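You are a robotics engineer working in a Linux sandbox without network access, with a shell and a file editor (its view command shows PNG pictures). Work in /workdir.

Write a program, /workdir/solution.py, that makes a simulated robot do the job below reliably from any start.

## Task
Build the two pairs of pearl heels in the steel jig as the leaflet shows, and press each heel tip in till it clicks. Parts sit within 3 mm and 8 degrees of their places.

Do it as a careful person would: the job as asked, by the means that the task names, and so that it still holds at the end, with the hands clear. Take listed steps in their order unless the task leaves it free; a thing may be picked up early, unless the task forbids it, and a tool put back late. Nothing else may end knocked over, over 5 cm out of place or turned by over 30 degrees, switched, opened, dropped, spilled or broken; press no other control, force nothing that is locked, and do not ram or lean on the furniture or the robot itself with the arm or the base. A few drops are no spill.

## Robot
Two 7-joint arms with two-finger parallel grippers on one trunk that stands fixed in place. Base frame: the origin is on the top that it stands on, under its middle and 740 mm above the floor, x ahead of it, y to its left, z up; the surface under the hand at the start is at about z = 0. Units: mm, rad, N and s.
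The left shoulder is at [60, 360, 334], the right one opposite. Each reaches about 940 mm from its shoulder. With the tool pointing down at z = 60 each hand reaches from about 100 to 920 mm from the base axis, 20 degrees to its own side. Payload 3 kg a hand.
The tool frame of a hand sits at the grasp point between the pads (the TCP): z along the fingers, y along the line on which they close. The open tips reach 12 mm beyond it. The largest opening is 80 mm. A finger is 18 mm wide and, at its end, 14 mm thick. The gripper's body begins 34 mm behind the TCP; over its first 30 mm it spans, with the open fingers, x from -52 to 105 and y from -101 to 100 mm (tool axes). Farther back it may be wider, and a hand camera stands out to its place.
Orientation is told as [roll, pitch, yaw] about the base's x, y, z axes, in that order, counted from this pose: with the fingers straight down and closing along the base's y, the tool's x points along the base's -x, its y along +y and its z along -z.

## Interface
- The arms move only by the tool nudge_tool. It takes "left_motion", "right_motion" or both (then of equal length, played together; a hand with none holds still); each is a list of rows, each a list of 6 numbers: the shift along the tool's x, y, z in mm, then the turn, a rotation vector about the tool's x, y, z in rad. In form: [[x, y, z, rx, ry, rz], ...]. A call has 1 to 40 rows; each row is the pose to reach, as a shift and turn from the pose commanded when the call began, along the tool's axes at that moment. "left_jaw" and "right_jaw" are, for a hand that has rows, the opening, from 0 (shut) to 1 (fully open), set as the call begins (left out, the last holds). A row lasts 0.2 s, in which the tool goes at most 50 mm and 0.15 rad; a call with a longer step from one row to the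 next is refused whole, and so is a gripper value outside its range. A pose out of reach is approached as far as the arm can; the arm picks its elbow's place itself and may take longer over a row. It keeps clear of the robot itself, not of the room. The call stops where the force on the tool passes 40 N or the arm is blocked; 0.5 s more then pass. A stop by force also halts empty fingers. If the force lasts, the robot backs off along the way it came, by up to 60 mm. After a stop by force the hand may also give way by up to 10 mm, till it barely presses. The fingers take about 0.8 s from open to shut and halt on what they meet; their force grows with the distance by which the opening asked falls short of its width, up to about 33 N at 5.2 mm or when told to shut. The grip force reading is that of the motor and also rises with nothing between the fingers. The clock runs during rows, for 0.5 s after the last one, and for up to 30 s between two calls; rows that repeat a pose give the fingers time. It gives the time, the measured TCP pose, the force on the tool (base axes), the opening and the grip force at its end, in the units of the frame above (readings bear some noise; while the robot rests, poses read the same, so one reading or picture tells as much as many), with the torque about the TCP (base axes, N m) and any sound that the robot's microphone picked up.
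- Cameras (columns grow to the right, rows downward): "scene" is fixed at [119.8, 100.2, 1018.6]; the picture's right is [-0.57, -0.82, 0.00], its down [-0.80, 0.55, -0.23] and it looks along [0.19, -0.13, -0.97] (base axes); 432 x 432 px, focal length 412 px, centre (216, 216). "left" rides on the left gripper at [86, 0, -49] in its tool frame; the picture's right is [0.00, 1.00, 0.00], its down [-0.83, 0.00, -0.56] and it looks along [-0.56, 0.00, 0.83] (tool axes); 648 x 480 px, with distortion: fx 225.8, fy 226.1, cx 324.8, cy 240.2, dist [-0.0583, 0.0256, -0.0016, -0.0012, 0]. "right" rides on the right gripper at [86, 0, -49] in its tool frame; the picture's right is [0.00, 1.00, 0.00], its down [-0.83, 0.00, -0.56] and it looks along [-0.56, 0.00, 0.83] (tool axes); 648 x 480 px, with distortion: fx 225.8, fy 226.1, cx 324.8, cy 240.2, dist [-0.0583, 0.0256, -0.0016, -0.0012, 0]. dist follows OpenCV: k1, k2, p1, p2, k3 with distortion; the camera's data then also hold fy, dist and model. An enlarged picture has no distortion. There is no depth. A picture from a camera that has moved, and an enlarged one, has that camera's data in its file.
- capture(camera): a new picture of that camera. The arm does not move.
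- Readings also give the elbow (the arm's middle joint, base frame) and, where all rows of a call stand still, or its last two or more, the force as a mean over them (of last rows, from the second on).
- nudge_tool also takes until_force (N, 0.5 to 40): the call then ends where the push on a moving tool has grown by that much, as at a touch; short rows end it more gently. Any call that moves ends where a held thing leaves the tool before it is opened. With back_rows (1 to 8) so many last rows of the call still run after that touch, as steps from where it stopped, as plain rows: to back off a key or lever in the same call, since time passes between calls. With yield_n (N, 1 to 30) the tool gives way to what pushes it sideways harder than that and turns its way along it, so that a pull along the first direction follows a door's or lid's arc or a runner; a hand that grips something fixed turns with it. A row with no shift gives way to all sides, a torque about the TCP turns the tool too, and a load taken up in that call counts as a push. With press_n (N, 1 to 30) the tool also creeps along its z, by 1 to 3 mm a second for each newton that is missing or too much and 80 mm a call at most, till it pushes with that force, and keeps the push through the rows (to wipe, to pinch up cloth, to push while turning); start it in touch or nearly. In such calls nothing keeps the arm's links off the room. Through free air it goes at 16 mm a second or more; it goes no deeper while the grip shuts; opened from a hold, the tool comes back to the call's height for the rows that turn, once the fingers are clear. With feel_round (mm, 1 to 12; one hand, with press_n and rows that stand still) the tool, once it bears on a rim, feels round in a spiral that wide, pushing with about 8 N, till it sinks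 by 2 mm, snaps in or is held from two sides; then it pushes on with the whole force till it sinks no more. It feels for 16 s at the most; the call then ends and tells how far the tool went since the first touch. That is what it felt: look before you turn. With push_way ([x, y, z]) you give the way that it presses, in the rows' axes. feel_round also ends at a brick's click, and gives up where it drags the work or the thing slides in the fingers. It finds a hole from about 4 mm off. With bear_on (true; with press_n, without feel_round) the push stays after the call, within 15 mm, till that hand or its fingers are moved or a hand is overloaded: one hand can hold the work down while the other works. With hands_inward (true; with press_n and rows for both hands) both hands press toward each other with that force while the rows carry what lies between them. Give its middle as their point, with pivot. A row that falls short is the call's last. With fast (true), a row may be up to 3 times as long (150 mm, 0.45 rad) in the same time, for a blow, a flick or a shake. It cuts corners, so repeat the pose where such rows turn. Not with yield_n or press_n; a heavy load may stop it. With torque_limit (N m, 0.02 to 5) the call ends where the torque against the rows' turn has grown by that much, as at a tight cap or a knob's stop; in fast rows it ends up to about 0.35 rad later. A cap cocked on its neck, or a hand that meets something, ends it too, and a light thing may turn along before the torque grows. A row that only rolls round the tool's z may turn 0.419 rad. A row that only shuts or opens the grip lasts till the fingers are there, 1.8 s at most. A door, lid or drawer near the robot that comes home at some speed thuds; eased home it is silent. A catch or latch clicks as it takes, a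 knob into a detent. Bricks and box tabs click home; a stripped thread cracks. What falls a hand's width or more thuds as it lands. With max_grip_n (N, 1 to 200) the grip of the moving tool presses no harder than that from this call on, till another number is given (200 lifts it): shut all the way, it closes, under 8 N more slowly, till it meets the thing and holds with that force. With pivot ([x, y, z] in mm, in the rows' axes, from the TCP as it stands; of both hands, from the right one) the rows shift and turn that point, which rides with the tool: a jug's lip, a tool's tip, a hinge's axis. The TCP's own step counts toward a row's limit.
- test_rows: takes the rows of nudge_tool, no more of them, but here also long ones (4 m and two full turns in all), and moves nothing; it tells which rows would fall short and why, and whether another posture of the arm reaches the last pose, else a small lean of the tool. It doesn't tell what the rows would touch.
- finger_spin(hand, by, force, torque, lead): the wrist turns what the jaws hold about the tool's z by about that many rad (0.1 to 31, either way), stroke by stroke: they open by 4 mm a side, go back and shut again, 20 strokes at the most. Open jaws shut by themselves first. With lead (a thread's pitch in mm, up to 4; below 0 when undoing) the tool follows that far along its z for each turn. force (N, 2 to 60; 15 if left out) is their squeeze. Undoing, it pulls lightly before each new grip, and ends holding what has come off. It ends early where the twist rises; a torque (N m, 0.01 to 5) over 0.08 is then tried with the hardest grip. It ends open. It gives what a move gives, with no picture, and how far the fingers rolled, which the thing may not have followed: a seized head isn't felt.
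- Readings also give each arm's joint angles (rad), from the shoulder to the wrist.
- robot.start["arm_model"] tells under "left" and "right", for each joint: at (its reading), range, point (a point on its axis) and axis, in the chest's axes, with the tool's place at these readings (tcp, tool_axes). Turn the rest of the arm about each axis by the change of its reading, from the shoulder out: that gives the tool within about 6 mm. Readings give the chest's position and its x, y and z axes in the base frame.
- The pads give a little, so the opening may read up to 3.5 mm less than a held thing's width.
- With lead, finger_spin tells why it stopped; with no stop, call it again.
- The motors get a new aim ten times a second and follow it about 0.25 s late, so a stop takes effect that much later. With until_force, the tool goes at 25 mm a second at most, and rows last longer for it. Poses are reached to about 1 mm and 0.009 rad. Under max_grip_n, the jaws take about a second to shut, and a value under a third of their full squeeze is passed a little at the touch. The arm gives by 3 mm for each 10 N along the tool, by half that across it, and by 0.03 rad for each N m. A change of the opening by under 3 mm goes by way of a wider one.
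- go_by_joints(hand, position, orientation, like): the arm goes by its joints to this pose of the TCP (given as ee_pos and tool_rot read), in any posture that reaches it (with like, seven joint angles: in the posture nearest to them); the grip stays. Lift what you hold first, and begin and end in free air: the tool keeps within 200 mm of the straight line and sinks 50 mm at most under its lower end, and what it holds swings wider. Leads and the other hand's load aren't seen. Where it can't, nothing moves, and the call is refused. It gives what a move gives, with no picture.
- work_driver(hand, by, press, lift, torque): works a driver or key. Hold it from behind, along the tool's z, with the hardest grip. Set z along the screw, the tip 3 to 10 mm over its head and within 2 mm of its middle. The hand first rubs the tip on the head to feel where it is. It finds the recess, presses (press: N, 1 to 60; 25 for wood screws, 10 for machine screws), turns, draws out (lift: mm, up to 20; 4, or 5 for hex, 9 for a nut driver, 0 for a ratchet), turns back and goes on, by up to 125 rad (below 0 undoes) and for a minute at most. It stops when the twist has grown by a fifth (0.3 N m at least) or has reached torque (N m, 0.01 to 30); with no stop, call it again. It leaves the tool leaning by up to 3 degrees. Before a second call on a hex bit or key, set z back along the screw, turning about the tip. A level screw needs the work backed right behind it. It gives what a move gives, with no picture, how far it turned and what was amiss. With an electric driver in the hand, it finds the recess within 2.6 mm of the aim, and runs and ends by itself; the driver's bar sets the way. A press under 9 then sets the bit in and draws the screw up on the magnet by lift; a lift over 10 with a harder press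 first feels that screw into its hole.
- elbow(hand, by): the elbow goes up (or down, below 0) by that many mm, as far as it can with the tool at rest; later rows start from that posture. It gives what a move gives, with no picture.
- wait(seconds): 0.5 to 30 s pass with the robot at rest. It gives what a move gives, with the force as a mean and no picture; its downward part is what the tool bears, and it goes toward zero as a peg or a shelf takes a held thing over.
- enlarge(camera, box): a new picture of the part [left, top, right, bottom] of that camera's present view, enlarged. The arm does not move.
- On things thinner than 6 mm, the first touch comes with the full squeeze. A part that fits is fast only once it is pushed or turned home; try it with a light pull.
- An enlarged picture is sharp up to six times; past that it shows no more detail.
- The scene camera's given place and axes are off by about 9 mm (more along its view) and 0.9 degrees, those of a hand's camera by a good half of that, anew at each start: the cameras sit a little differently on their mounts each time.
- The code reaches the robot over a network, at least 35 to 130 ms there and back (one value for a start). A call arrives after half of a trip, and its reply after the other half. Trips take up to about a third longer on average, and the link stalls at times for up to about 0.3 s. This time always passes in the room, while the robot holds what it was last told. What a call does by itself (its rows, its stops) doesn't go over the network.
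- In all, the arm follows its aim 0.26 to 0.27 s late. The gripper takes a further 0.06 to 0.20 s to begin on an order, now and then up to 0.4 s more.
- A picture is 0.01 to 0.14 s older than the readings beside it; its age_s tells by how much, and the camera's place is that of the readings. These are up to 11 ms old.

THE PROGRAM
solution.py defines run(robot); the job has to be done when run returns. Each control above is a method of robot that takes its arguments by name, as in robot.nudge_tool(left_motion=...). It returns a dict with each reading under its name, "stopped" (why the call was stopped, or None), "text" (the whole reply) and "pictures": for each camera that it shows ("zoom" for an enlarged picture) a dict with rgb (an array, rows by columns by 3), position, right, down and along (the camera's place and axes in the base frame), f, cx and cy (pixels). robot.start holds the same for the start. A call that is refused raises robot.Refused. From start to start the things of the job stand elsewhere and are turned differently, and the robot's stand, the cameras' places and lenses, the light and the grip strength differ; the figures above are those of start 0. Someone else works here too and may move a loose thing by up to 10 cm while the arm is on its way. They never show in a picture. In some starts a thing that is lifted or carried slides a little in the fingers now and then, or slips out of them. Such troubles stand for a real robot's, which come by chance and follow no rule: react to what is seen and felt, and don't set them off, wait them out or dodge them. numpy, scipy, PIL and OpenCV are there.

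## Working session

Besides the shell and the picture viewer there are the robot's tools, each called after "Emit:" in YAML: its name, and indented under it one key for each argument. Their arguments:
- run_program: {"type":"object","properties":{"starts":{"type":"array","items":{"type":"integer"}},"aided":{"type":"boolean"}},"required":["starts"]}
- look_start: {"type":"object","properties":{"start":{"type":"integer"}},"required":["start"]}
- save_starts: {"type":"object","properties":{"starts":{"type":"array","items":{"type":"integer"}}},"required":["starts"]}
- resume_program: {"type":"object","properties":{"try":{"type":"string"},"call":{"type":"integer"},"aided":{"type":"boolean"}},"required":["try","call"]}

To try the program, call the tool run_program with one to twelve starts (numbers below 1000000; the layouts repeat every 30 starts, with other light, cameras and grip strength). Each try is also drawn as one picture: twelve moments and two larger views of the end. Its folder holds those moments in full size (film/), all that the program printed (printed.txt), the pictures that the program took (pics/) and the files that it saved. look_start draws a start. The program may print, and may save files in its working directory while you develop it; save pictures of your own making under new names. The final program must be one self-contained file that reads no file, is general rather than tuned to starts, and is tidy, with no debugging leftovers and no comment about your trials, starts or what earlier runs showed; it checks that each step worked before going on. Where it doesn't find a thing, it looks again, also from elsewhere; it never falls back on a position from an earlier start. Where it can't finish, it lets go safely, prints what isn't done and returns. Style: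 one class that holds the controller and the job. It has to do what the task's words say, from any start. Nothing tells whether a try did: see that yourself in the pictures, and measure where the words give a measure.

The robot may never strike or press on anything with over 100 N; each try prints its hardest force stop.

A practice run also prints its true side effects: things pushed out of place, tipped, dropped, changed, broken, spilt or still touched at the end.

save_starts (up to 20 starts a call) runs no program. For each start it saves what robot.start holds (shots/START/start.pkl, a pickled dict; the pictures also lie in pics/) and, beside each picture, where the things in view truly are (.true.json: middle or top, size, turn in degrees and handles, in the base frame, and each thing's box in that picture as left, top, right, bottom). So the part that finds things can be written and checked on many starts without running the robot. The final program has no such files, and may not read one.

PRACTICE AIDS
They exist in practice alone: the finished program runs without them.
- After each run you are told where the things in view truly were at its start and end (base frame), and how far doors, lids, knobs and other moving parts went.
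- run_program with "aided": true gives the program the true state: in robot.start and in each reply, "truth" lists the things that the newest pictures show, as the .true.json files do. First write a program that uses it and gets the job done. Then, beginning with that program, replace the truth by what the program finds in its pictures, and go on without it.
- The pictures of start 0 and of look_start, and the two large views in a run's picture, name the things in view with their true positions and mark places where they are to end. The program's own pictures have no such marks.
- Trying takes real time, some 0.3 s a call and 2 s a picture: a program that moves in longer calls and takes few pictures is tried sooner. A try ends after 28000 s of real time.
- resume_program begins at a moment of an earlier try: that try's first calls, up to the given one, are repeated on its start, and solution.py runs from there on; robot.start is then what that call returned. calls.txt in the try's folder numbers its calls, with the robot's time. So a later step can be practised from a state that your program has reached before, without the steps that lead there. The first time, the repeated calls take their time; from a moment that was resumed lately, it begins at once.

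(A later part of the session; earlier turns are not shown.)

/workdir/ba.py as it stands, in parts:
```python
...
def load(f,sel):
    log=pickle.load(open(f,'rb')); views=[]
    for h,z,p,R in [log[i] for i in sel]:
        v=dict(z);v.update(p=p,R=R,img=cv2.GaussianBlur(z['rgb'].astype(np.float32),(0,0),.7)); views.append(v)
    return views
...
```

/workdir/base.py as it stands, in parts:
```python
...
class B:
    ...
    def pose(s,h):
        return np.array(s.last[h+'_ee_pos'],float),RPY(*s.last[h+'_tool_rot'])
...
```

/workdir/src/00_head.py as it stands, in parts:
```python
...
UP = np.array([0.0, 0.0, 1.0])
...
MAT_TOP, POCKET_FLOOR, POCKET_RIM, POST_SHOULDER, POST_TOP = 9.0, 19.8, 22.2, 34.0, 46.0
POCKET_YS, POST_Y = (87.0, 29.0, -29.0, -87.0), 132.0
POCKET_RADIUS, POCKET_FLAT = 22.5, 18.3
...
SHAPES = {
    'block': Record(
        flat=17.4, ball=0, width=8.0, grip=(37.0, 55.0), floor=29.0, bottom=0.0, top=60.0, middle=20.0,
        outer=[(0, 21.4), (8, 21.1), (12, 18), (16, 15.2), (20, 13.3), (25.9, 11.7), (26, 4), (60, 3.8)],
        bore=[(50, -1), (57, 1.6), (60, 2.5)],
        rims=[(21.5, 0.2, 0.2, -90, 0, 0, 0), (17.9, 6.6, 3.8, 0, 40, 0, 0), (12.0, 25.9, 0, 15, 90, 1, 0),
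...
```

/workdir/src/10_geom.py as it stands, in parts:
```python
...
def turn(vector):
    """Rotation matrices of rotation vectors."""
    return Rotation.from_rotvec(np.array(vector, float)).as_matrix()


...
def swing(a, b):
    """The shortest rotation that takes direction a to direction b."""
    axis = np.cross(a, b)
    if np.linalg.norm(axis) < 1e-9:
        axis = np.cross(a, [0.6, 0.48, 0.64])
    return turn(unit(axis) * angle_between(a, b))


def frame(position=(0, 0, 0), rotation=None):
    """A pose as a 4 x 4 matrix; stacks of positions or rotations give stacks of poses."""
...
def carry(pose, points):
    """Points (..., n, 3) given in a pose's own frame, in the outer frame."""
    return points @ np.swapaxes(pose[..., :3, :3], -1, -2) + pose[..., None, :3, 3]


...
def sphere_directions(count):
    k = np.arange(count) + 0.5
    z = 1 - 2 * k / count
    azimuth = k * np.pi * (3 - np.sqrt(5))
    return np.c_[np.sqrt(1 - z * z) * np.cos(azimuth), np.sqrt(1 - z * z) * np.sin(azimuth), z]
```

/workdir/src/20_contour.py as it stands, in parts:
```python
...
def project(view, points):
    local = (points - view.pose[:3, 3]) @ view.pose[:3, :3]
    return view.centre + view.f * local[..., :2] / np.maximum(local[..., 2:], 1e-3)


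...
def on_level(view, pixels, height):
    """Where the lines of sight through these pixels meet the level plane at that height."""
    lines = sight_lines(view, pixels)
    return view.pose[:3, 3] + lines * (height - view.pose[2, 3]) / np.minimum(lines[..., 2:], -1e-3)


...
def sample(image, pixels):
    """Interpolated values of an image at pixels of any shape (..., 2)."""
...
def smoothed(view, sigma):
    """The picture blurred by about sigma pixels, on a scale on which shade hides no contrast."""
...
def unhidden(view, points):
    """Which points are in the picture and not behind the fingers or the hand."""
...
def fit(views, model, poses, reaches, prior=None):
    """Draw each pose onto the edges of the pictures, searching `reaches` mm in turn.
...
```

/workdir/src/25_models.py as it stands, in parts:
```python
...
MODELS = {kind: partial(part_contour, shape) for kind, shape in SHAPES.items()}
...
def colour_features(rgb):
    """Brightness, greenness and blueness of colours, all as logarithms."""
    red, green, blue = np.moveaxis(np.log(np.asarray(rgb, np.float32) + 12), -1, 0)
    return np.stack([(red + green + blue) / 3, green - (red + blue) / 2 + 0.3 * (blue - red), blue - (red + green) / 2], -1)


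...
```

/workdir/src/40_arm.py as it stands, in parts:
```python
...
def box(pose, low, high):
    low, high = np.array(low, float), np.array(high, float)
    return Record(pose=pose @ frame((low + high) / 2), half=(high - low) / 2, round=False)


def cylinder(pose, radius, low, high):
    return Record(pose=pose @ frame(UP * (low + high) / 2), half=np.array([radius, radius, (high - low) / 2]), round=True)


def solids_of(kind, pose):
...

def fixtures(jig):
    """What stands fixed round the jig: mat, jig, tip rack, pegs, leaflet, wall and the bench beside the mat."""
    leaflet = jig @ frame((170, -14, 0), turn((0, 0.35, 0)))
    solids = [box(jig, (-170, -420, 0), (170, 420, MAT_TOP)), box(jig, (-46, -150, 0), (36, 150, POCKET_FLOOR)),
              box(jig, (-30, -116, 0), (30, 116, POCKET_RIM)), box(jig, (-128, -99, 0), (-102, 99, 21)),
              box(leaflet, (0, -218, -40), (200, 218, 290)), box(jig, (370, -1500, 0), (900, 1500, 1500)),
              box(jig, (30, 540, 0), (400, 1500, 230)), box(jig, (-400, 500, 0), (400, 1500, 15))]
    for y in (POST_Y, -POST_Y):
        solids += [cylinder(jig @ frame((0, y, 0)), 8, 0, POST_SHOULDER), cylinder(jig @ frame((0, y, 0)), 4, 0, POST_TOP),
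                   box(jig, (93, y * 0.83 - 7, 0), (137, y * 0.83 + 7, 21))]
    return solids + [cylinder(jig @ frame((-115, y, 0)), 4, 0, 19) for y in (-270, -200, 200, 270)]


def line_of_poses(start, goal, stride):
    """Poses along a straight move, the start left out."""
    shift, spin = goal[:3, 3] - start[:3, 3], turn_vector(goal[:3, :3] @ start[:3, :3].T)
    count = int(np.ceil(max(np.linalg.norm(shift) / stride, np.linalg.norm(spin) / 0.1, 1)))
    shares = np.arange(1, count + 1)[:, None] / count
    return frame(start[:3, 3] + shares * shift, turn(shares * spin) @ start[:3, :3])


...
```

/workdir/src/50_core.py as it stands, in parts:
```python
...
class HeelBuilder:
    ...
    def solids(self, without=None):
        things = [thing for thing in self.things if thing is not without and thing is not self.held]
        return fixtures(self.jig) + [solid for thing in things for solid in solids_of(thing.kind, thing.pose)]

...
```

Emit:
run_program:
  starts: [1,4,5,7,12,15,16,3]
  aided: true

```text
start 1: the program ran to its end; ended at 48 s after 31 calls; force stops 0; side effects: none; picture: runs/008_start1/film.png
truly, at the start (base frame, mm): keeper plate middle [466.0, 104.0, 25.0], turned -90.0 degrees; pink heel block middle [475.0, 448.0, 39.0], turned -81.0 degrees; gold crystal ring middle [177.0, -33.0, 11.0], turned 22.0 degrees; white pearl middle [294.0, 442.0, 22.0], turned -101.0 degrees; pink heel block middle [456.0, -267.0, 39.0], turned -82.0 degrees; gold crystal ring middle [200.0, 148.0, 13.0], turned -88.0 degrees; white pearl middle [240.0, -61.0, 22.0], turned -109.0 degrees; silver heel block middle [446.0, -103.0, 39.0], turned -51.0 degrees; silver crystal ring middle [470.0, 321.0, 13.0], turned -72.0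 degrees; grey pearl middle [409.0, -210.0, 22.0], turned 75.0 degrees; silver heel block middle [340.0, 505.0, 39.0], turned -97.0 degrees; silver crystal ring middle [197.0, -233.0, 13.0], turned -127.0 degrees; grey pearl middle [334.0, 315.0, 22.0], turned -16.0 degrees; heel tip middle [277.0, 300.0, 21.0], turned 85.0 degrees; heel tip middle [230.0, 239.0, 21.0], turned 72.0 degrees; heel tip middle [386.0, 311.0, 21.0], turned -94.0 degrees
truly, at the end (base frame, mm): keeper plate middle [466.0, 104.0, 25.0], turned -90.0 degrees; pink heel block middle [475.0, 448.0, 39.0], turned -81.0 degrees; gold crystal ring middle [177.0, -33.0, 11.0], turned 22.0 degrees; white pearl middle [294.0, 442.0, 22.0], turned -101.0 degrees; pink heel block middle [456.0, -267.0, 39.0], turned -82.0 degrees; gold crystal ring middle [200.0, 148.0, 13.0], turned -88.0 degrees; white pearl middle [240.0, -61.0, 22.0], turned -109.0 degrees; silver heel block middle [446.0, -103.0, 39.0], turned -51.0 degrees; silver crystal ring middle [470.0, 321.0, 13.0], turned -72.0 degrees; grey pearl middle [409.0, -210.0, 22.0], turned 75.0 degrees; silver heel block middle [340.0, 505.0, 39.0], turned -97.0 degrees; silver crystal ring middle [197.0, -233.0, 13.0], turned -127.0 degrees; grey pearl middle [334.0, 315.0, 22.0], turned -16.0 degrees; heel tip middle [277.0, 300.0, 21.0], turned 85.0 degrees; heel tip middle [230.0, 239.0, 21.0], turned 72.0 degrees; heel tip middle [146.0, -157.0, 12.0], turned -15.0 degrees
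jig 0.76199067 [358. 116.   0.]
cal left 6 [-0.45   1.935  4.263] [-0.    -0.004 -0.007] [350.933 104.26    0.002] [0.    0.    0.001] 30.16934823989868
station -190 -337 True [ 214.8 -203.6  294.5] [1.07  0.129 0.141 2.04  0.463 0.97  1.47 ]
station 55 -337 True [ 437.9 -180.2  294.6] [0.775 0.309 0.119 1.81  0.428 0.93  1.693]
station 55 -112 True [466.7  -8.7 294.8] [0.552 0.225 0.112 1.841 0.218 1.4   0.593]
station -190 -112 True [190.  -60.9 294.9] [ 1.098 -0.044  0.141  2.173  0.075  1.403  0.159]
station -190 112 True [189.9 162.4 294.7] [ 0.977 -0.707  0.03   2.768 -0.009  1.477 -0.049]
station 55 112 True [404.6 155.9 295.1] [ 0.693 -0.255 -0.021  2.429 -0.335  1.243 -0.74 ]
station 55 337 True [434.8 388.2 295.2] [ 0.073 -0.353  0.003  2.527 -0.354  1.215 -0.806]
station -190 337 True [221.1 488.6 290.9] [-0.648 -0.77  -0.002  2.817 -0.024  1.55  -0.138]

start 4: the program ran to its end; ended at 49 s after 31 calls; force stops 0; side effects: none; picture: runs/008_start4/film.png
truly, at the start (base frame, mm): keeper plate middle [466.0, 104.0, 25.0], turned -90.0 degrees; pink heel block middle [189.0, 345.0, 39.0], turned -115.0 degrees; gold crystal ring middle [261.0, -145.0, 13.0], turned -113.0 degrees; white pearl middle [484.0, 365.0, 22.0], turned 120.0 degrees; pink heel block middle [146.0, -113.0, 30.0], turned -7.0 degrees; gold crystal ring middle [174.0, 264.0, 10.0], turned -104.0 degrees; white pearl middle [319.0, -66.0, 22.0], turned -102.0 degrees; silver heel block middle [434.0, -110.0, 39.0], turned 67.0 degrees; grey pearl middle [491.0, -195.0, 22.0], turned -159.0 degrees; silver heel block middle [364.0, 485.0, 39.0], turned 149.0 degrees; silver crystal ring middle [257.0, -215.0, 13.0], turned 0.0 degrees; grey pearl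 middle [292.0, 462.0, 22.0], turned -139.0 degrees; heel tip middle [208.0, 225.0, 21.0], turned 61.0 degrees; heel tip middle [238.0, 442.0, 21.0], turned -131.0 degrees; heel tip middle [151.0, 102.0, 12.0], turned -160.0 degrees; heel tip middle [208.0, -185.0, 21.0], turned -53.0 degrees
truly, at the end (base frame, mm): keeper plate middle [466.0, 104.0, 25.0], turned -90.0 degrees; pink heel block middle [189.0, 345.0, 39.0], turned -115.0 degrees; gold crystal ring middle [261.0, -145.0, 13.0], turned -113.0 degrees; white pearl middle [484.0, 365.0, 22.0], turned 120.0 degrees; pink heel block middle [146.0, -113.0, 30.0], turned -7.0 degrees; gold crystal ring middle [174.0, 264.0, 10.0], turned -104.0 degrees; white pearl middle [319.0, -66.0, 22.0], turned -102.0 degrees; silver heel block middle [434.0, -110.0, 39.0], turned 67.0 degrees; silver crystal ring middle [135.0, 444.0, 4.0], turned -146.0 degrees; grey pearl middle [491.0, -195.0, 22.0], turned -159.0 degrees; silver heel block middle [364.0, 485.0, 39.0], turned 149.0 degrees; silver crystal ring middle [257.0, -215.0, 13.0], turned 0.0 degrees; grey pearl middle [292.0, 462.0, 22.0], turned -139.0 degrees; heel tip middle [208.0, 225.0, 21.0], turned 61.0 degrees; heel tip middle [238.0, 442.0, 21.0], turned -131.0 degrees; heel tip middle [151.0, 102.0, 12.0], turned -160.0 degrees
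jig 0.86156785 [356. 124.   0.]
cal left 6 [ 3.14   3.91  -5.368] [-0.008 -0.002 -0.005] [350.808 104.181  -0.001] [0.    0.    0.001] 33.75095820426941
station -190 -337 True [ 214.6 -206.1  284.5] [1.049 0.145 0.164 2.047 0.473 0.942 1.461]
station 55 -337 True [ 438.1 -183.5  284.5] [0.757 0.325 0.14  1.815 0.436 0.904 1.681]
station 55 -112 True [456.2 -40.3 284.3] [0.681 0.335 0.089 1.698 0.066 1.51  0.232]
station -190 -112 True [188.8 -61.3 284.3] [ 1.115 -0.026  0.124  2.182  0.08   1.388  0.162]
station -190 112 True [187.8 162.5 284.1] [ 0.986 -0.689  0.024  2.786 -0.005  1.452 -0.042]
station 55 112 True [402.3 156.9 284.3] [ 0.693 -0.246 -0.019  2.449 -0.344  1.222 -0.735]
station 55 337 True [431.8 388.6 284.8] [ 0.08  -0.34  -0.005  2.543 -0.361  1.199 -0.796]
station -190 337 True [220.6 485.5 280.6] [-0.628 -0.763 -0.017  2.84  -0.026  1.525 -0.122]

start 5: the program ran to its end; ended at 57 s after 33 calls; force stops 0; side effects: none; picture: runs/008_start5/film.png
truly, at the start (base frame, mm): keeper plate middle [466.0, 4.0, 25.0], turned -90.0 degrees; pink heel block middle [442.0, 270.0, 39.0], turned -135.0 degrees; gold crystal ring middle [465.0, -317.0, 13.0], turned -159.0 degrees; white pearl middle [156.0, -29.0, 13.0], turned 118.0 degrees; pink heel block middle [254.0, -359.0, 39.0], turned 59.0 degrees; gold crystal ring middle [512.0, 248.0, 13.0], turned 48.0 degrees; white pearl middle [100.0, 38.0, 15.0], turned -58.0 degrees; silver heel block middle [161.0, -210.0, 35.0], turned 24.0 degrees; silver crystal ring middle [186.0, 217.0, 13.0], turned -87.0 degrees; grey pearl middle [461.0, -229.0, 22.0], turned 150.0 degrees; silver heel block middle [192.0, 263.0, 39.0], turned -12.0 degrees; silver crystal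 ring middle [335.0, -236.0, 13.0], turned -143.0 degrees; grey pearl middle [220.0, 366.0, 22.0], turned 159.0 degrees; heel tip middle [192.0, -118.0, 21.0], turned -68.0 degrees; heel tip middle [170.0, 156.0, 12.0], turned 60.0 degrees; heel tip middle [246.0, -141.0, 21.0], turned 0.0 degrees
truly, at the end (base frame, mm): keeper plate middle [466.0, 4.0, 25.0], turned -90.0 degrees; pink heel block middle [442.0, 270.0, 39.0], turned -135.0 degrees; gold crystal ring middle [465.0, -317.0, 13.0], turned -159.0 degrees; white pearl middle [156.0, -29.0, 13.0], turned 118.0 degrees; pink heel block middle [254.0, -359.0, 39.0], turned 59.0 degrees; gold crystal ring middle [512.0, 248.0, 13.0], turned 48.0 degrees; white pearl middle [100.0, 38.0, 15.0], turned -58.0 degrees; silver heel block middle [161.0, -210.0, 35.0], turned 24.0 degrees; silver crystal ring middle [186.0, 217.0, 13.0], turned -87.0 degrees; grey pearl middle [461.0, -229.0, 22.0], turned 150.0 degrees; silver heel block middle [192.0, 263.0, 39.0], turned -12.0 degrees; silver crystal ring middle [335.0, -236.0, 13.0], turned -143.0 degrees; grey pearl middle [220.0, 366.0, 22.0], turned 159.0 degrees; heel tip middle [192.0, -118.0, 21.0], turned -68.0 degrees; heel tip middle [170.0, 156.0, 12.0], turned 60.0 degrees; heel tip middle [246.0, -141.0, 21.0], turned 0.0 degrees
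jig 0.90754104 [332.   8.   0.]
cal left 6 [-4.236  0.838  4.975] [0.002 0.004 0.001] [351.073   4.155  -0.005] [-0.     0.     0.002] 30.533651113510132
16 go_by_joints REFUSED it found no way there; nothing moved {'hand': 'left', 'position': [226.9542066658012, -316.58001845484455, 294.767660788688], 'orientation': [-0.07771156317247033, 0.4233261276974809, -0.04343212650109676], 'like': [1.1179377892665379, 0.5563604449135511, 0.13738083143578755, 1.3974983520647464, 0.36361966884222213, 1.295076191881666, 1.0929381274137158]}
station -190 -337 True [ 220.4 -287.5  292.5] [1.103 0.342 0.15  1.773 0.478 0.953 1.484]
station 55 -337 True [ 379.  -281.5  296.6] [ 1.051  0.368  0.068  1.796 -0.093  0.583 -3.016]
station 55 -112 True [357.1 -77.3 296.3] [ 1.014 -0.141 -0.023  2.443 -0.386  0.515 -2.363]
station -190 -112 True [ 210.5 -138.5  297. ] [1.035 0.136 0.161 1.958 0.236 1.37  0.586]
station -190 112 True [188.5  65.4 296.6] [ 1.103 -0.401  0.03   2.538  0.051  1.407  0.063]
station 55 112 True [404.5  58.3 296.4] [ 0.951 -0.056 -0.126  2.199 -0.283  1.314 -0.625]
station 55 337 True [454.9 311.4 296.4] [ 0.194 -0.182 -0.01   2.327 -0.131  1.377 -0.288]
station -190 337 True [261.1 327.7 284.6] [ 0.134 -0.684 -0.009  2.789  0.03   1.588  0.138]

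start 7: the program ran to its end; ended at 55 s after 34 calls; force stops 0; side effects: none; picture: runs/008_start7/film.png
truly, at the start (base frame, mm): keeper plate middle [466.0, 4.0, 25.0], turned -90.0 degrees; pink heel block middle [246.0, 320.0, 39.0], turned -123.0 degrees; gold crystal ring middle [499.0, -250.0, 13.0], turned -35.0 degrees; white pearl middle [394.0, 209.0, 22.0], turned -178.0 degrees; pink heel block middle [284.0, -310.0, 39.0], turned 101.0 degrees; gold crystal ring middle [174.0, 246.0, 10.0], turned 173.0 degrees; white pearl middle [189.0, -193.0, 22.0], turned 58.0 degrees; silver heel block middle [428.0, -208.0, 39.0], turned -55.0 degrees; silver crystal ring middle [474.0, 238.0, 13.0], turned 78.0 degrees; grey pearl middle [182.0, -289.0, 22.0], turned -18.0 degrees; silver heel block middle [318.0, 336.0, 39.0], turned 150.0 degrees; silver crystal ring middle [414.0, -99.0, 13.0], turned 87.0 degrees; grey pearl middle [305.0, 221.0, 22.0], turned 124.0 degrees; heel tip middle [207.0, 377.0, 21.0], turned -103.0 degrees; heel tip middle [186.0, 197.0, 21.0], turned -113.0 degrees; heel tip middle [143.0, -244.0, 12.0], turned 79.0 degrees
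truly, at the end (base frame, mm): keeper plate middle [466.0, 4.0, 25.0], turned -90.0 degrees; pink heel block middle [246.0, 320.0, 39.0], turned -123.0 degrees; gold crystal ring middle [499.0, -250.0, 13.0], turned -35.0 degrees; white pearl middle [394.0, 209.0, 22.0], turned -178.0 degrees; pink heel block middle [284.0, -310.0, 39.0], turned 101.0 degrees; gold crystal ring middle [174.0, 246.0, 10.0], turned 173.0 degrees; white pearl middle [189.0, -193.0, 22.0], turned 58.0 degrees; silver heel block middle [428.0, -208.0, 39.0], turned -55.0 degrees; silver crystal ring middle [474.0, 238.0, 13.0], turned 78.0 degrees; grey pearl middle [182.0, -289.0, 22.0], turned -18.0 degrees; silver heel block middle [318.0, 336.0, 39.0], turned 150.0 degrees; silver crystal ring middle [414.0, -99.0, 13.0], turned 87.0 degrees; grey pearl middle [305.0, 221.0, 22.0], turned 124.0 degrees; heel tip middle [207.0, 377.0, 21.0], turned -103.0 degrees; heel tip middle [186.0, 197.0, 21.0], turned -113.0 degrees; heel tip middle [143.0, -244.0, 12.0], turned 79.0 degrees
jig 0.80632824 [372.   4.   0.]
cal left 6 [ 1.193  1.101 -5.443] [-0.005 -0.001  0.003] [350.636   4.179   0.001] [-0.     0.     0.001] 29.20644783973694
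16 go_by_joints REFUSED it found no way there; nothing moved {'hand': 'left', 'position': [219.18521058001153, -334.0586055123345, 284.9490323539191], 'orientation': [-0.00024614431431013365, 0.4043696402207857, -5.045605110349453e-05], 'like': [1.1474545729308356, 0.6570456742864369, 0.14311139218009147, 1.24848745675188, 0.3035050250159168, 1.3758100273488254, 1.1868823638848491]}
17 go_by_joints REFUSED it found no way there; nothing moved {'hand': 'left', 'position': [226.18795062356443, -316.7851001690433, 282.8940034165978], 'orientation': [-0.07308454567744059, 0.42813242831423115, -0.04306489691521117], 'like': [1.1142827563104927, 0.5693212383211417, 0.14413774272539942, 1.4069790419906822, 0.36311474253035436, 1.279675106069346, 1.0875598287163315]}
station -190 -337 True [ 219.7 -287.5  281.1] [1.098 0.356 0.155 1.78  0.482 0.941 1.47 ]
station 55 -337 True [ 377.9 -281.5  284.4] [ 1.075  0.38   0.04   1.813 -0.068  0.546 -3.026]
station 55 -112 True [355.8 -77.8 285.4] [ 1.054 -0.124 -0.068  2.461 -0.422  0.469 -2.335]
station -190 -112 True [ 210.8 -138.3  284.5] [1.086 0.15  0.108 1.972 0.239 1.346 0.583]
station -190 112 True [188.9  64.8 285.3] [ 1.101 -0.386  0.035  2.553  0.047  1.374  0.065]
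station 55 112 True [404.9  57.8 284.7] [ 0.942 -0.04  -0.12   2.213 -0.279  1.285 -0.62 ]
station 55 337 True [455.3 311.5 284.5] [ 0.225 -0.159 -0.04   2.337 -0.14   1.354 -0.279]
station -190 337 True [259.4 329.1 272.3] [ 0.117 -0.67   0.007  2.812  0.031  1.555  0.129]

start 12: the program ran to its end; ended at 49 s after 31 calls; force stops 0; side effects: none; picture: runs/008_start12/film.png
truly, at the start (base frame, mm): keeper plate middle [466.0, -96.0, 25.0], turned -90.0 degrees; pink heel block middle [389.0, 322.0, 39.0], turned 50.0 degrees; gold crystal ring middle [192.0, -309.0, 13.0], turned 58.0 degrees; pink heel block middle [286.0, -475.0, 39.0], turned 155.0 degrees; gold crystal ring middle [351.0, 143.0, 13.0], turned -117.0 degrees; white pearl middle [153.0, -167.0, 13.0], turned -168.0 degrees; silver heel block middle [158.0, -242.0, 34.0], turned 107.0 degrees; silver crystal ring middle [186.0, -12.0, 13.0], turned 116.0 degrees; grey pearl middle [448.0, -457.0, 22.0], turned -49.0 degrees; silver heel block middle [317.0, 225.0, 39.0], turned -137.0 degrees; silver crystal ring middle [253.0, -261.0, 13.0], turned -88.0 degrees; heel tip middle [270.0, -60.0, 18.0], turned 91.0 degrees; heel tip middle [234.0, 96.0, 21.0], turned -145.0 degrees; heel tip middle [346.0, -306.0, 21.0], turned 160.0 degrees; heel tip middle [467.0, -349.0, 21.0], turned -20.0 degrees; heel leaflet middle [625.0, -111.0, 133.0], turned -89.0 degrees
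truly, at the end (base frame, mm): keeper plate middle [466.0, -96.0, 25.0], turned -90.0 degrees; pink heel block middle [389.0, 322.0, 39.0], turned 50.0 degrees; gold crystal ring middle [192.0, -309.0, 13.0], turned 58.0 degrees; white pearl middle [133.0, 72.0, 13.0], turned -134.0 degrees; pink heel block middle [286.0, -475.0, 39.0], turned 155.0 degrees; gold crystal ring middle [351.0, 143.0, 13.0], turned -117.0 degrees; white pearl middle [153.0, -167.0, 13.0], turned -168.0 degrees; silver heel block middle [158.0, -242.0, 34.0], turned 107.0 degrees; silver crystal ring middle [186.0, -12.0, 13.0], turned 116.0 degrees; grey pearl middle [448.0, -457.0, 22.0], turned -49.0 degrees; silver heel block middle [317.0, 225.0, 39.0], turned -137.0 degrees; silver crystal ring middle [253.0, -261.0, 13.0], turned -88.0 degrees; grey pearl middle [62.0, 162.0, 13.0], turned 83.0 degrees; heel tip middle [270.0, -60.0, 18.0], turned 91.0 degrees; heel tip middle [234.0, 96.0, 21.0], turned -145.0 degrees; heel tip middle [346.0, -306.0, 21.0], turned 160.0 degrees
jig 0.8292535 [342. -98.   0.]
cal right 6 [-3.332 -3.784  5.63 ] [ 0.01  -0.001  0.002] [350.845 -95.589  -0.001] [-0.     0.     0.001] 35.488699197769165
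station -190 -337 True [ 257.6 -472.7  286. ] [-0.485 -0.599 -0.017  2.726 -0.023  1.559  0.051]
station 55 -337 True [ 460.3 -459.4  298.4] [-0.305 -0.136  0.019  2.272  0.096  1.389  0.202]
station 55 -112 True [ 465.9 -203.4  298.7] [ 0.251 -0.079  0.065  2.206  0.122  1.388  0.267]
station -190 -112 True [ 187.5 -154.   298.5] [ 1.042 -0.696 -0.016  2.752 -0.017  1.473 -0.01 ]
station -190 112 True [220.6  20.3 298.6] [ 0.988 -0.253  0.045  2.423  0.368  1.204  0.859]
station 55 112 True [439.8 -34.1 299.1] [ 0.543 -0.108  0.054  2.309  0.487  0.967  1.363]
station 55 337 True [438.4 191.6 298.8] [0.775 0.33  0.133 1.77  0.4   0.939 1.723]
station -190 337 True [219.9 244.9 298.9] [1.1   0.347 0.127 1.688 0.333 1.269 1.094]

start 15: the program ran to its end; ended at 60 s after 33 calls; force stops 0; side effects: none; picture: runs/008_start15/film.png
truly, at the start (base frame, mm): keeper plate middle [466.0, 4.0, 25.0], turned -90.0 degrees; pink heel block middle [481.0, 289.0, 39.0], turned 120.0 degrees; gold crystal ring middle [46.0, -216.0, 4.0], turned 23.0 degrees; white pearl middle [267.0, 380.0, 22.0], turned 30.0 degrees; pink heel block middle [314.0, -365.0, 39.0], turned -141.0 degrees; gold crystal ring middle [130.0, 163.0, 4.0], turned -38.0 degrees; white pearl middle [107.0, 43.0, 15.0], turned 46.0 degrees; silver heel block middle [490.0, -249.0, 39.0], turned 175.0 degrees; silver crystal ring middle [187.0, 321.0, 13.0], turned 6.0 degrees; grey pearl middle [207.0, -284.0, 22.0], turned -166.0 degrees; silver heel block middle [436.0, 420.0, 39.0], turned -130.0 degrees; grey pearl middle [234.0, 172.0, 22.0], turned 93.0 degrees; heel tip middle [220.0, -172.0, 21.0], turned 59.0 degrees; heel tip middle [177.0, -266.0, 12.0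], turned -61.0 degrees; heel tip middle [160.0, -127.0, 12.0], turned -95.0 degrees; heel tip middle [199.0, -15.0, 21.0], turned 87.0 degrees
truly, at the end (base frame, mm): keeper plate middle [466.0, 4.0, 25.0], turned -90.0 degrees; pink heel block middle [481.0, 289.0, 39.0], turned 120.0 degrees; gold crystal ring middle [46.0, -216.0, 4.0], turned 23.0 degrees; white pearl middle [267.0, 380.0, 22.0], turned 30.0 degrees; pink heel block middle [314.0, -365.0, 39.0], turned -141.0 degrees; gold crystal ring middle [130.0, 163.0, 4.0], turned -38.0 degrees; white pearl middle [107.0, 43.0, 15.0], turned 46.0 degrees; silver heel block middle [490.0, -249.0, 39.0], turned 175.0 degrees; silver crystal ring middle [187.0, 321.0, 13.0], turned 6.0 degrees; grey pearl middle [207.0, -284.0, 22.0], turned -166.0 degrees; silver heel block middle [436.0, 420.0, 39.0], turned -130.0 degrees; silver crystal ring middle [438.0, -377.0, 13.0], turned -25.0 degrees; grey pearl middle [234.0, 172.0, 22.0], turned 93.0 degrees; heel tip middle [220.0, -172.0, 21.0], turned 59.0 degrees; heel tip middle [177.0, -266.0, 12.0], turned -61.0 degrees; heel tip middle [160.0, -127.0, 12.0], turned -95.0 degrees
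jig 0.86268497 [362.  12.   0.]
cal left 6 [-8.297  2.059  0.077] [-0.01   0.002 -0.005] [350.835   4.305  -0.008] [-0.     0.     0.001] 29.673081398010254
16 go_by_joints REFUSED it found no way there; nothing moved {'hand': 'left', 'position': [220.7409364695953, -316.9436349992424, 292.0166736081592], 'orientation': [-0.0743981928746834, 0.43352266454808097, -0.043911721801541945], 'like': [1.1214963393378057, 0.557420354806467, 0.14137571596460133, 1.404298361926021, 0.37097276699027926, 1.292622652989144, 1.0948229633324533]}
station -190 -337 True [ 215.  -290.   289.9] [1.121 0.346 0.136 1.773 0.503 0.951 1.471]
station 55 -337 True [ 381.1 -285.9  294.4] [ 1.059  0.382  0.058  1.787 -0.087  0.564 -3.018]
station 55 -112 True [361.4 -79.8 293.9] [ 1.028 -0.127 -0.044  2.44  -0.405  0.49  -2.361]
station -190 -112 True [ 205.5 -135.5  293.7] [1.058 0.133 0.143 1.97  0.237 1.37  0.588]
station -190 112 True [185.6  70.1 294.2] [ 1.107 -0.414  0.03   2.553  0.051  1.407  0.063]
station 55 112 True [403.8  63.3 294.2] [ 0.951 -0.059 -0.129  2.211 -0.29   1.314 -0.621]
station 55 337 True [450.1 314.  293.8] [ 0.194 -0.187 -0.014  2.339 -0.134  1.379 -0.288]
station -190 337 True [255.2 327.1 282.1] [ 0.136 -0.693 -0.007  2.801  0.031  1.595  0.145]

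start 16: the program ran to its end; ended at 53 s after 31 calls; force stops 0; side effects: none; picture: runs/008_start16/film.png
truly, at the start (base frame, mm): keeper plate middle [466.0, -196.0, 25.0], turned -90.0 degrees; pink heel block middle [361.0, 122.0, 39.0], turned 111.0 degrees; gold crystal ring middle [182.0, -322.0, 13.0], turned 176.0 degrees; white pearl middle [460.0, 104.0, 22.0], turned 23.0 degrees; pink heel block middle [168.0, -490.0, 36.0], turned 171.0 degrees; gold crystal ring middle [250.0, 180.0, 13.0], turned 104.0 degrees; white pearl middle [431.0, -385.0, 22.0], turned 152.0 degrees; silver heel block middle [241.0, -507.0, 39.0], turned -19.0 degrees; silver crystal ring middle [405.0, -303.0, 13.0], turned 173.0 degrees; grey pearl middle [329.0, -510.0, 22.0], turned -138.0 degrees; silver heel block middle [409.0, 208.0, 39.0], turned -111.0 degrees; silver crystal ring middle [193.0, -434.0, 13.0], turned 116.0 degrees; grey pearl middle [192.0, 118.0, 22.0], turned -18.0 degrees; heel tip middle [162.0, 76.0, 12.0], turned 49.0 degrees; heel tip middle [232.0, -37.0, 21.0], turned -109.0 degrees; heel tip middle [240.0, 78.0, 21.0], turned -13.0 degrees
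truly, at the end (base frame, mm): keeper plate middle [466.0, -196.0, 25.0], turned -90.0 degrees; pink heel block middle [361.0, 122.0, 39.0], turned 111.0 degrees; gold crystal ring middle [182.0, -322.0, 13.0], turned 176.0 degrees; white pearl middle [460.0, 104.0, 22.0], turned 23.0 degrees; pink heel block middle [168.0, -490.0, 36.0], turned 171.0 degrees; gold crystal ring middle [250.0, 180.0, 13.0], turned 104.0 degrees; white pearl middle [431.0, -385.0, 22.0], turned 152.0 degrees; silver heel block middle [241.0, -507.0, 39.0], turned -19.0 degrees; silver crystal ring middle [405.0, -303.0, 13.0], turned 173.0 degrees; grey pearl middle [329.0, -510.0, 22.0], turned -138.0 degrees; silver heel block middle [409.0, 208.0, 39.0], turned -111.0 degrees; silver crystal ring middle [193.0, -434.0, 13.0], turned 116.0 degrees; grey pearl middle [192.0, 118.0, 22.0], turned -18.0 degrees; heel tip middle [162.0, 76.0, 12.0], turned 49.0 degrees; heel tip middle [232.0, -37.0, 21.0], turned -109.0 degrees; heel tip middle [240.0, 78.0, 21.0], turned -13.0 degrees
jig 0.7252364 [ 332. -210.    0.]
cal right 6 [ 5.517  0.741 -9.9  ] [-0.005  0.003 -0.   ] [ 351.154 -195.738   -0.006] [ 0.     0.    -0.002] 34.47767210006714
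station -190 -337 True [ 190.2 -585.9  280.6] [-1.016 -0.588 -0.033  2.726 -0.01   1.408  0.014]
station 55 -337 True [ 405.  -593.8  280. ] [-0.78  -0.175  0.058  2.382  0.33   1.229  0.689]
station 55 -112 True [ 436. -362.  280.] [-0.157 -0.309  0.01   2.522  0.337  1.208  0.738]
station -190 -112 True [ 263.5 -242.1  258.3] [ 0.548 -0.443 -0.01   2.697 -0.017  1.531  0.033]
station -190 112 True [214.6 -53.5 280.4] [ 0.97  -0.339  0.033  2.532  0.197  1.321  0.393]
station 55 112 True [458.8 -53.4 279.9] [0.609 0.161 0.03  1.955 0.04  1.429 0.101]
station 55 337 True [458.8 110.7 280.4] [0.71  0.321 0.059 1.775 0.394 1.196 1.115]
station -190 337 True [213.9 172.2 279.9] [1.119 0.253 0.096 1.843 0.227 1.372 0.609]

start 3: the program ran to its end; ended at 60 s after 34 calls; force stops 0; side effects: none; picture: runs/008_start3/film.png
truly, at the start (base frame, mm): keeper plate middle [466.0, -296.0, 25.0], turned -90.0 degrees; pink heel block middle [290.0, 91.0, 39.0], turned 128.0 degrees; gold crystal ring middle [246.0, -660.0, 13.0], turned 47.0 degrees; white pearl middle [421.0, 17.0, 22.0], turned 104.0 degrees; pink heel block middle [287.0, -483.0, 39.0], turned -52.0 degrees; gold crystal ring middle [193.0, 5.0, 13.0], turned 159.0 degrees; white pearl middle [367.0, -486.0, 22.0], turned 109.0 degrees; silver heel block middle [45.0, -553.0, 30.0], turned -107.0 degrees; silver crystal ring middle [376.0, -78.0, 13.0], turned -56.0 degrees; grey pearl middle [363.0, -686.0, 22.0], turned -176.0 degrees; silver heel block middle [408.0, 117.0, 39.0], turned -135.0 degrees; silver crystal ring middle [184.0, -323.0, 13.0], turned 165.0 degrees; heel tip middle [358.0, -24.0, 21.0], turned 85.0 degrees; heel tip middle [455.0, -111.0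, 21.0], turned -126.0 degrees; heel tip middle [446.0, -481.0, 21.0], turned -111.0 degrees; heel tip middle [193.0, -514.0, 21.0], turned 106.0 degrees
truly, at the end (base frame, mm): keeper plate middle [466.0, -296.0, 25.0], turned -90.0 degrees; pink heel block middle [290.0, 91.0, 39.0], turned 128.0 degrees; gold crystal ring middle [246.0, -660.0, 13.0], turned 47.0 degrees; white pearl middle [421.0, 17.0, 22.0], turned 104.0 degrees; pink heel block middle [287.0, -483.0, 39.0], turned -52.0 degrees; gold crystal ring middle [193.0, 5.0, 13.0], turned 159.0 degrees; white pearl middle [367.0, -486.0, 22.0], turned 109.0 degrees; silver heel block middle [45.0, -553.0, 30.0], turned -107.0 degrees; silver crystal ring middle [376.0, -78.0, 13.0], turned -56.0 degrees; grey pearl middle [363.0, -686.0, 22.0], turned -176.0 degrees; silver heel block middle [408.0, 117.0, 39.0], turned -135.0 degrees; silver crystal ring middle [184.0, -323.0, 13.0], turned 165.0 degrees; grey pearl middle [36.0, -146.0, 13.0], turned 118.0 degrees; heel tip middle [358.0, -24.0, 21.0], turned 85.0 degrees; heel tip middle [455.0, -111.0, 21.0], turned -126.0 degrees; heel tip middle [446.0, -481.0, 21.0], turned -111.0 degrees
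jig 0.7379581 [ 346. -296.    0.]
cal right 6 [  2.271   0.15  -10.5  ] [0.009 0.003 0.006] [ 351.026 -295.672   -0.002] [-0.    -0.     0.001] 37.084543228149414
station -190 -337 True [ 190.3 -684.7  281.5] [-1.129 -0.304 -0.031  2.489 -0.059  1.342 -0.087]
station 55 -337 True [ 435.7 -683.9  281.9] [-0.761  0.12   0.01   2.004  0.103  1.396  0.264]
station 55 -112 True [ 457.4 -437.8  281.6] [-0.276 -0.143  0.033  2.325  0.11   1.339  0.237]
station -190 -112 True [ 252.1 -450.2  269. ] [-0.429 -0.628 -0.012  2.794 -0.002  1.525  0.101]
station -190 112 True [ 191.5 -132.5  281.4] [ 1.023 -0.599  0.03   2.731  0.005  1.395 -0.007]
station 55 112 True [ 407.  -124.2  281.6] [ 0.735 -0.178 -0.019  2.382 -0.314  1.215 -0.698]
station 55 337 True [346.2  42.  281.6] [ 0.937 -0.175  0.082  2.471 -0.508  0.691 -1.759]
station -190 337 True [190.7  92.2 281.9] [1.063 0.051 0.199 2.096 0.065 1.375 0.197]
```

```bash
cd /workdir; grep -h -E "cal|SETB|REFUS|False" runs/008*/printed.txt | cut -c1-300
```

```text
cal left 6 [-0.45   1.935  4.263] [-0.    -0.004 -0.007] [350.933 104.26    0.002] [0.    0.    0.001] 30.16934823989868
cal right 6 [-3.332 -3.784  5.63 ] [ 0.01  -0.001  0.002] [350.845 -95.589  -0.001] [-0.     0.     0.001] 35.488699197769165
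cal left 6 [-8.297  2.059  0.077] [-0.01   0.002 -0.005] [350.835   4.305  -0.008] [-0.     0.     0.001] 29.673081398010254
16 go_by_joints REFUSED it found no way there; nothing moved {'hand': 'left', 'position': [220.7409364695953, -316.9436349992424, 292.0166736081592], 'orientation': [-0.0743981928746834, 0.43352266454808097, -0.043911721801541945], 'like': [1.1214963393378057, 0.557420354806467, 0.14137571596460133,
cal right 6 [ 5.517  0.741 -9.9  ] [-0.005  0.003 -0.   ] [ 351.154 -195.738   -0.006] [ 0.     0.    -0.002] 34.47767210006714
cal right 6 [  2.271   0.15  -10.5  ] [0.009 0.003 0.006] [ 351.026 -295.672   -0.002] [-0.    -0.     0.001] 37.084543228149414
cal left 6 [ 3.14   3.91  -5.368] [-0.008 -0.002 -0.005] [350.808 104.181  -0.001] [0.    0.    0.001] 33.75095820426941
cal left 6 [-4.236  0.838  4.975] [0.002 0.004 0.001] [351.073   4.155  -0.005] [-0.     0.     0.002] 30.533651113510132
16 go_by_joints REFUSED it found no way there; nothing moved {'hand': 'left', 'position': [226.9542066658012, -316.58001845484455, 294.767660788688], 'orientation': [-0.07771156317247033, 0.4233261276974809, -0.04343212650109676], 'like': [1.1179377892665379, 0.5563604449135511, 0.13738083143578755,
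cal left 6 [ 1.193  1.101 -5.443] [-0.005 -0.001  0.003] [350.636   4.179   0.001] [-0.     0.     0.001] 29.20644783973694
16 go_by_joints REFUSED it found no way there; nothing moved {'hand': 'left', 'position': [219.18521058001153, -334.0586055123345, 284.9490323539191], 'orientation': [-0.00024614431431013365, 0.4043696402207857, -5.045605110349453e-05], 'like': [1.1474545729308356, 0.6570456742864369, 0.143111392180
17 go_by_joints REFUSED it found no way there; nothing moved {'hand': 'left', 'position': [226.18795062356443, -316.7851001690433, 282.8940034165978], 'orientation': [-0.07308454567744059, 0.42813242831423115, -0.04306489691521117], 'like': [1.1142827563104927, 0.5693212383211417, 0.1441377427253994
```

```bash
cd /workdir && cat > src/30_detect.py <<'E'


# ---------------------------------------------------------------- finding the parts

def on_mat(jig, points):
    local = (points - jig[:3, 3]) @ jig[:3, :3]
    return (abs(local[..., :2]) < MAT_HALF).all(-1)


def resting_height(kind, axes):
    """How high a part's origin lies over a level support, for each direction of its axis."""
    z, r = np.transpose(SHAPES[kind].outer)
    rise = axes[:, 2:]
    return (r * np.sqrt(np.maximum(1 - rise ** 2, 0)) - z * rise).max(1)


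def resting(kind, jig, slack):
    """A prior for fit(): the part rests on the mat or the table, to within `slack` mm."""
    def equations(poses):
        rows = np.zeros((len(poses), 1, 6))
        rows[:, 0, 2] = 1 / slack
        height = MAT_TOP * on_mat(jig, poses[:, :3, 3]) + resting_height(kind, poses[:, :3, 2])
        return rows, (height - poses[:, 2, 3])[:, None] / slack
    return equations


def upright(kind, jig):
    """A prior for fit(): the part stands on the mat or the table."""
    def equations(poses):
        rows = np.zeros((len(poses), 3, 6))
        rows[:, 0, 2], rows[:, 1, 3], rows[:, 2, 4] = 1 / 0.1, 1 / 0.002, 1 / 0.002
        height = MAT_TOP * on_mat(jig, poses[:, :3, 3]) - SHAPES[kind].bottom
        return rows, np.c_[(height - poses[:, 2, 3]) / 0.1, np.cross(poses[:, :3, 2], UP)[:, :2] / 0.002]
    return equations


def middle_of(kind, pose):
    return pose[..., :3, 3] + pose[..., :3, 2] * (SHAPES[kind].middle if kind in SHAPES else 0)


def poses_on_sight(kind, view, pixels, axes, jig):
    """Poses of a resting part, with each of these axes, whose middle shows at one of the pixels."""
    rotations, middle = np.array([swing(UP, axis) for axis in axes]), SHAPES[kind].middle
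    poses = []
    for pixel in pixels:
        support = MAT_TOP * on_mat(jig, on_level(view, pixel, 15))
        heights = support + resting_height(kind, axes) + middle * axes[:, 2]
        poses.append(frame(on_level(view, pixel, heights[:, None]) - middle * axes, rotations))
    return np.concatenate(poses)


def best_fit(views, kind, starts, prior, reaches=(5, 3.5, 2, 1.2, 0.8, 0.6)):
    """The best of many start poses, drawn onto the pictures; the poorer ones are dropped on the way."""
    poses = np.array(starts).reshape(-1, 4, 4)
    for count, reach in enumerate(reaches):
        if kind == 'block' and count == len(reaches) - 3:
            poses = np.concatenate([poses[:3] @ frame(rotation=turn(UP * yaw)) for yaw in np.arange(12) * np.pi / 6])
        poses, explained, share = fit(views, MODELS[kind], poses, [reach] * (1 + (count >= len(reaches) - 3)), prior)
        order = np.argsort(-explained * share)[:max(len(poses) // (1 + (count > 0) * 2), 4)]
        poses, explained, share = poses[order], explained[order], share[order]
    return Record(kind=kind, pose=poses[0], share=share[0], merit=explained[0] * share[0] / len(views))


def tilted_axes(kind):
    axes = sphere_directions(120)
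    return axes[axes[:, 2] > {'ring': 0.0, 'pearl': 0.0, 'block': -0.5, 'tip': -1.0}[kind]]


def outline_mask(view, solids, grow):
    """The pixels that the solids cover, each grown by `grow` mm."""
    mask = np.zeros(view.rgb.shape[:2], np.uint8)
    around = np.arange(16) * np.pi / 8
    for solid in solids:
        section = np.c_[np.cos(around), np.sin(around)] if solid.round else np.array([(1, 1), (1, -1), (-1, -1), (-1, 1)])
        corners = carry(solid.pose, np.vstack([np.c_[section, np.full(len(section), z)] for z in (-1, 1)]) * (solid.half + grow))
        pixels = np.clip(project(view, corners), -2e4, 2e4)
        cv2.fillConvexPoly(mask, cv2.convexHull(pixels.astype(np.int32)), 1)
    return mask > 0


def busy_spots(view, jig, known):
    """Pixels round which the picture has edges that the mat, the table and the known solids don't account for."""
    rows, columns = view.rgb.shape[:2]
    grid = np.stack(np.meshgrid(np.arange(columns), np.arange(rows)), -1)
    ground = on_level(view, grid, MAT_TOP)
    scale = view.f / np.linalg.norm(ground[rows // 2, columns // 2] - view.pose[:3, 3])
    image, sigma = smoothed(view, 0.7 * scale)
    slopes = np.stack([cv2.Sobel(image, cv2.CV_32F, *order) for order in ((1, 0), (0, 1))], -1) * sigma / 4
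    power = (slopes ** 2).mean(2).sum(-1)
    local = (ground - jig[:3, 3]) @ jig[:3, :3]
    outside = (abs(local[..., :2]) - MAT_HALF).max(-1)
    table = (on_level(view, grid, 0) - jig[:3, 3]) @ jig[:3, :3]
    border = (outside > -8.5) & ((abs(table[..., :2]) - MAT_HALF).max(-1) < 2.5)
    bench = (local[..., 0] > -345) & (local[..., 0] < 300) & (abs(local[..., 1]) < 560)
    clear = unhidden(view, ground[::4, ::4].reshape(-1, 3)).reshape(ground[::4, ::4].shape[:2])
    clear = cv2.resize(cv2.erode(clear.astype(np.uint8), np.ones((5, 5))), (columns, rows)) > 0
    busy = power ** 2 / (power ** 2 + 3.0 ** 4) * (bench & clear & ~border & ~outline_mask(view, known, 2.5))
    busy = cv2.GaussianBlur(busy.astype(np.float32), (0, 0), 8 * scale)
    peaks = (busy > 0.09) & (busy == cv2.dilate(busy, np.ones((int(14 * scale) | 1,) * 2)))
    return grid[peaks][np.argsort(-busy[peaks])]


def surface_colour(view, found):
    """The median colour of a part's sides, as colour_features() gives it."""
    z, r = np.transpose(SHAPES[found.kind].outer)
    heights, around = np.meshgrid(np.linspace(z[0], min(z[-1], 20), 12) * 0.85, np.arange(24) * np.pi / 12)
    radii = 0.85 * np.interp(heights, z, r)
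    points = carry(found.pose, np.stack([radii * np.cos(around), radii * np.sin(around), heights], -1).reshape(-1, 3))
    points = points[unhidden(view, points)]
    return np.median(colour_features(sample(view.rgb, project(view, points))), 0) if len(points) else np.zeros(3)


def identify(view, pixel, jig, kinds):
    """The part that best explains the picture round a pixel."""
    scale = view.f / np.linalg.norm(on_level(view, pixel, 15) - view.pose[:3, 3])
    around = pixel + 7 * scale * np.array([(0, 0), (1, 0), (0.5, 0.87), (-0.5, 0.87), (-1, 0), (-0.5, -0.87), (0.5, -0.87)])
    found = [best_fit([view], kind, poses_on_sight(kind, view, around, UP[None], jig), upright(kind, jig)) for kind in kinds]
    best = max(found, key=lambda one: one.merit)
    if best.share < 0.8:
        found = [best_fit([view], kind, poses_on_sight(kind, view, around[:1], tilted_axes(kind), jig), resting(kind, jig, 3))
                 for kind in kinds]
        best = max([best] + found, key=lambda one: one.merit * (1.1 if one is best else 1))
    return best
E
python - <<'E'
s=open('/workdir/src/00_head.py').read()
s=s.replace("POCKET_YS, POST_Y =","MAT_HALF = np.array([170.0, 420.0])\nPOCKET_YS, POST_Y =")
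open('/workdir/src/00_head.py','w').write(s)
s=open('/workdir/src/40_arm.py').read()
a=s.index("def fixtures(jig)"); b=s.index("def line_of_poses")
s=s[:a]+'''def fixtures(jig):
    """What stands fixed on the mat and behind it: jig, tip rack, pegs, the keeper's spacers and the leaflet."""
    leaflet = jig @ frame((170, -14, 0), turn((0, 0.35, 0)))
    solids = [box(jig, (-46, -150, 0), (36, 150, POCKET_FLOOR)), box(jig, (-30, -116, 0), (30, 116, POCKET_RIM)),
              box(jig, (-128, -99, 0), (-102, 99, 21)), box(leaflet, (0, -218, 0), (12, 218, 285))]
    for y in (POST_Y, -POST_Y):
        solids += [cylinder(jig @ frame((0, y, 0)), 8, 0, POST_SHOULDER), cylinder(jig @ frame((0, y, 0)), 4, 0, POST_TOP),
                   box(jig, (93, y * 0.83 - 7, 0), (137, y * 0.83 + 7, 21))]
    return solids + [cylinder(jig @ frame((-115, y, 0)), 3, 0, 19) for y in (-270, -200, 200, 270)]


def surroundings(jig):
    """The mat, the back of the leaflet, the wall and the bench beside the mat."""
    return [box(jig, np.r_[-MAT_HALF, 0], np.r_[MAT_HALF, MAT_TOP]), box(jig, (262, -232, 0), (370, 204, 262)),
            box(jig, (370, -1500, 0), (900, 1500, 1500)), box(jig, (30, 540, 0), (400, 1500, 230)),
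            box(jig, (-400, 500, 0), (400, 1500, 15))]


'''+s[b:]
open('/workdir/src/40_arm.py','w').write(s)
s=open('/workdir/src/50_core.py').read()
s=s.replace("return fixtures(self.jig) + [solid","return fixtures(self.jig) + surroundings(self.jig) + [solid")
open('/workdir/src/50_core.py','w').write(s)
E
cat >> dev.py <<'E'
def load_survey(run):
    d=pickle.load(open(run+'/log.pkl','rb')); S=[v for k,h,v,t in d['log'] if k=='survey']; T={}
    for k,h,v,t in d['log']:
        if t:
            for cam in (t.values() if isinstance(t,dict) else [t]):
                for x in (cam['things'] if isinstance(cam,dict) else cam): T[(x['name'],tuple(x['centre']))]=x
    return d['jig'],S,list(T.values())
def solid_lines(view,solids,im):
    for s in solids:
        m=outline_mask(view,[s],0).astype(np.uint8)
        cv2.drawContours(im,cv2.findContours(m,cv2.RETR_LIST,cv2.CHAIN_APPROX_NONE)[0],-1,(0,255,255),1)
    return im
E
cat > w/a.py <<'E'
from dev import *
import sys,time
d=pickle.load(open(sys.argv[1]+'/log.pkl','rb')); print(str(d['log'][-1][3])[:600])
jig,S,T=load_survey(sys.argv[1]); print(len(T))
ims=[]
for v in S:
    t=time.time()
    known=fixtures(jig)+solids_of('keeper',jig@frame((115,0,25)))
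    P=busy_spots(v,jig,known); print(len(P),time.time()-t)
    im=solid_lines(v,known,v.rgb[:,:,::-1].copy())
    for p in P: cv2.circle(im,tuple(map(int,p)),4,(255,0,255),-1)
    ims.append(im)
grid(ims,3,'v/a.png',scale=.85)
E
./py w/a.py runs/008_start12
```

```text
[{'name': 'keeper plate', 'centre': [466.0, -96.0, 25.0], 'size': [292.0, 52.0, 8.0], 'yaw': -90.0, 'tilt': 0, 'foot_top_z': [21.0, 29.0]}, {'name': 'pink heel block', 'centre': [389.0, 322.0, 39.0], 'size': [44.0, 40.0, 60.0], 'yaw': 50.0, 'tilt': 0, 'foot_top_z': [9.0, 69.0]}, {'name': 'gold crystal ring', 'centre': [192.0, -309.0, 13.0], 'size': [25.0, 25.0, 8.0], 'yaw': 58.0, 'tilt': 0, 'foot_top_z': [9.0, 17.0]}, {'name': 'white pearl', 'centre': [133.0, 72.0, 13.0], 'size': [29.0, 29.0, 26.0], 'yaw': -134.0, 'tilt': 0, 'foot_top_z': [0.0, 26.0]}, {'name': 'pink heel block', 'centre': [28
20
17 0.3926882743835449
20 0.35229992866516113
6 0.3398935794830322
18 0.3309195041656494
18 0.2884504795074463
7 0.3261561393737793
14 0.3368997573852539
18 0.26189398765563965
```

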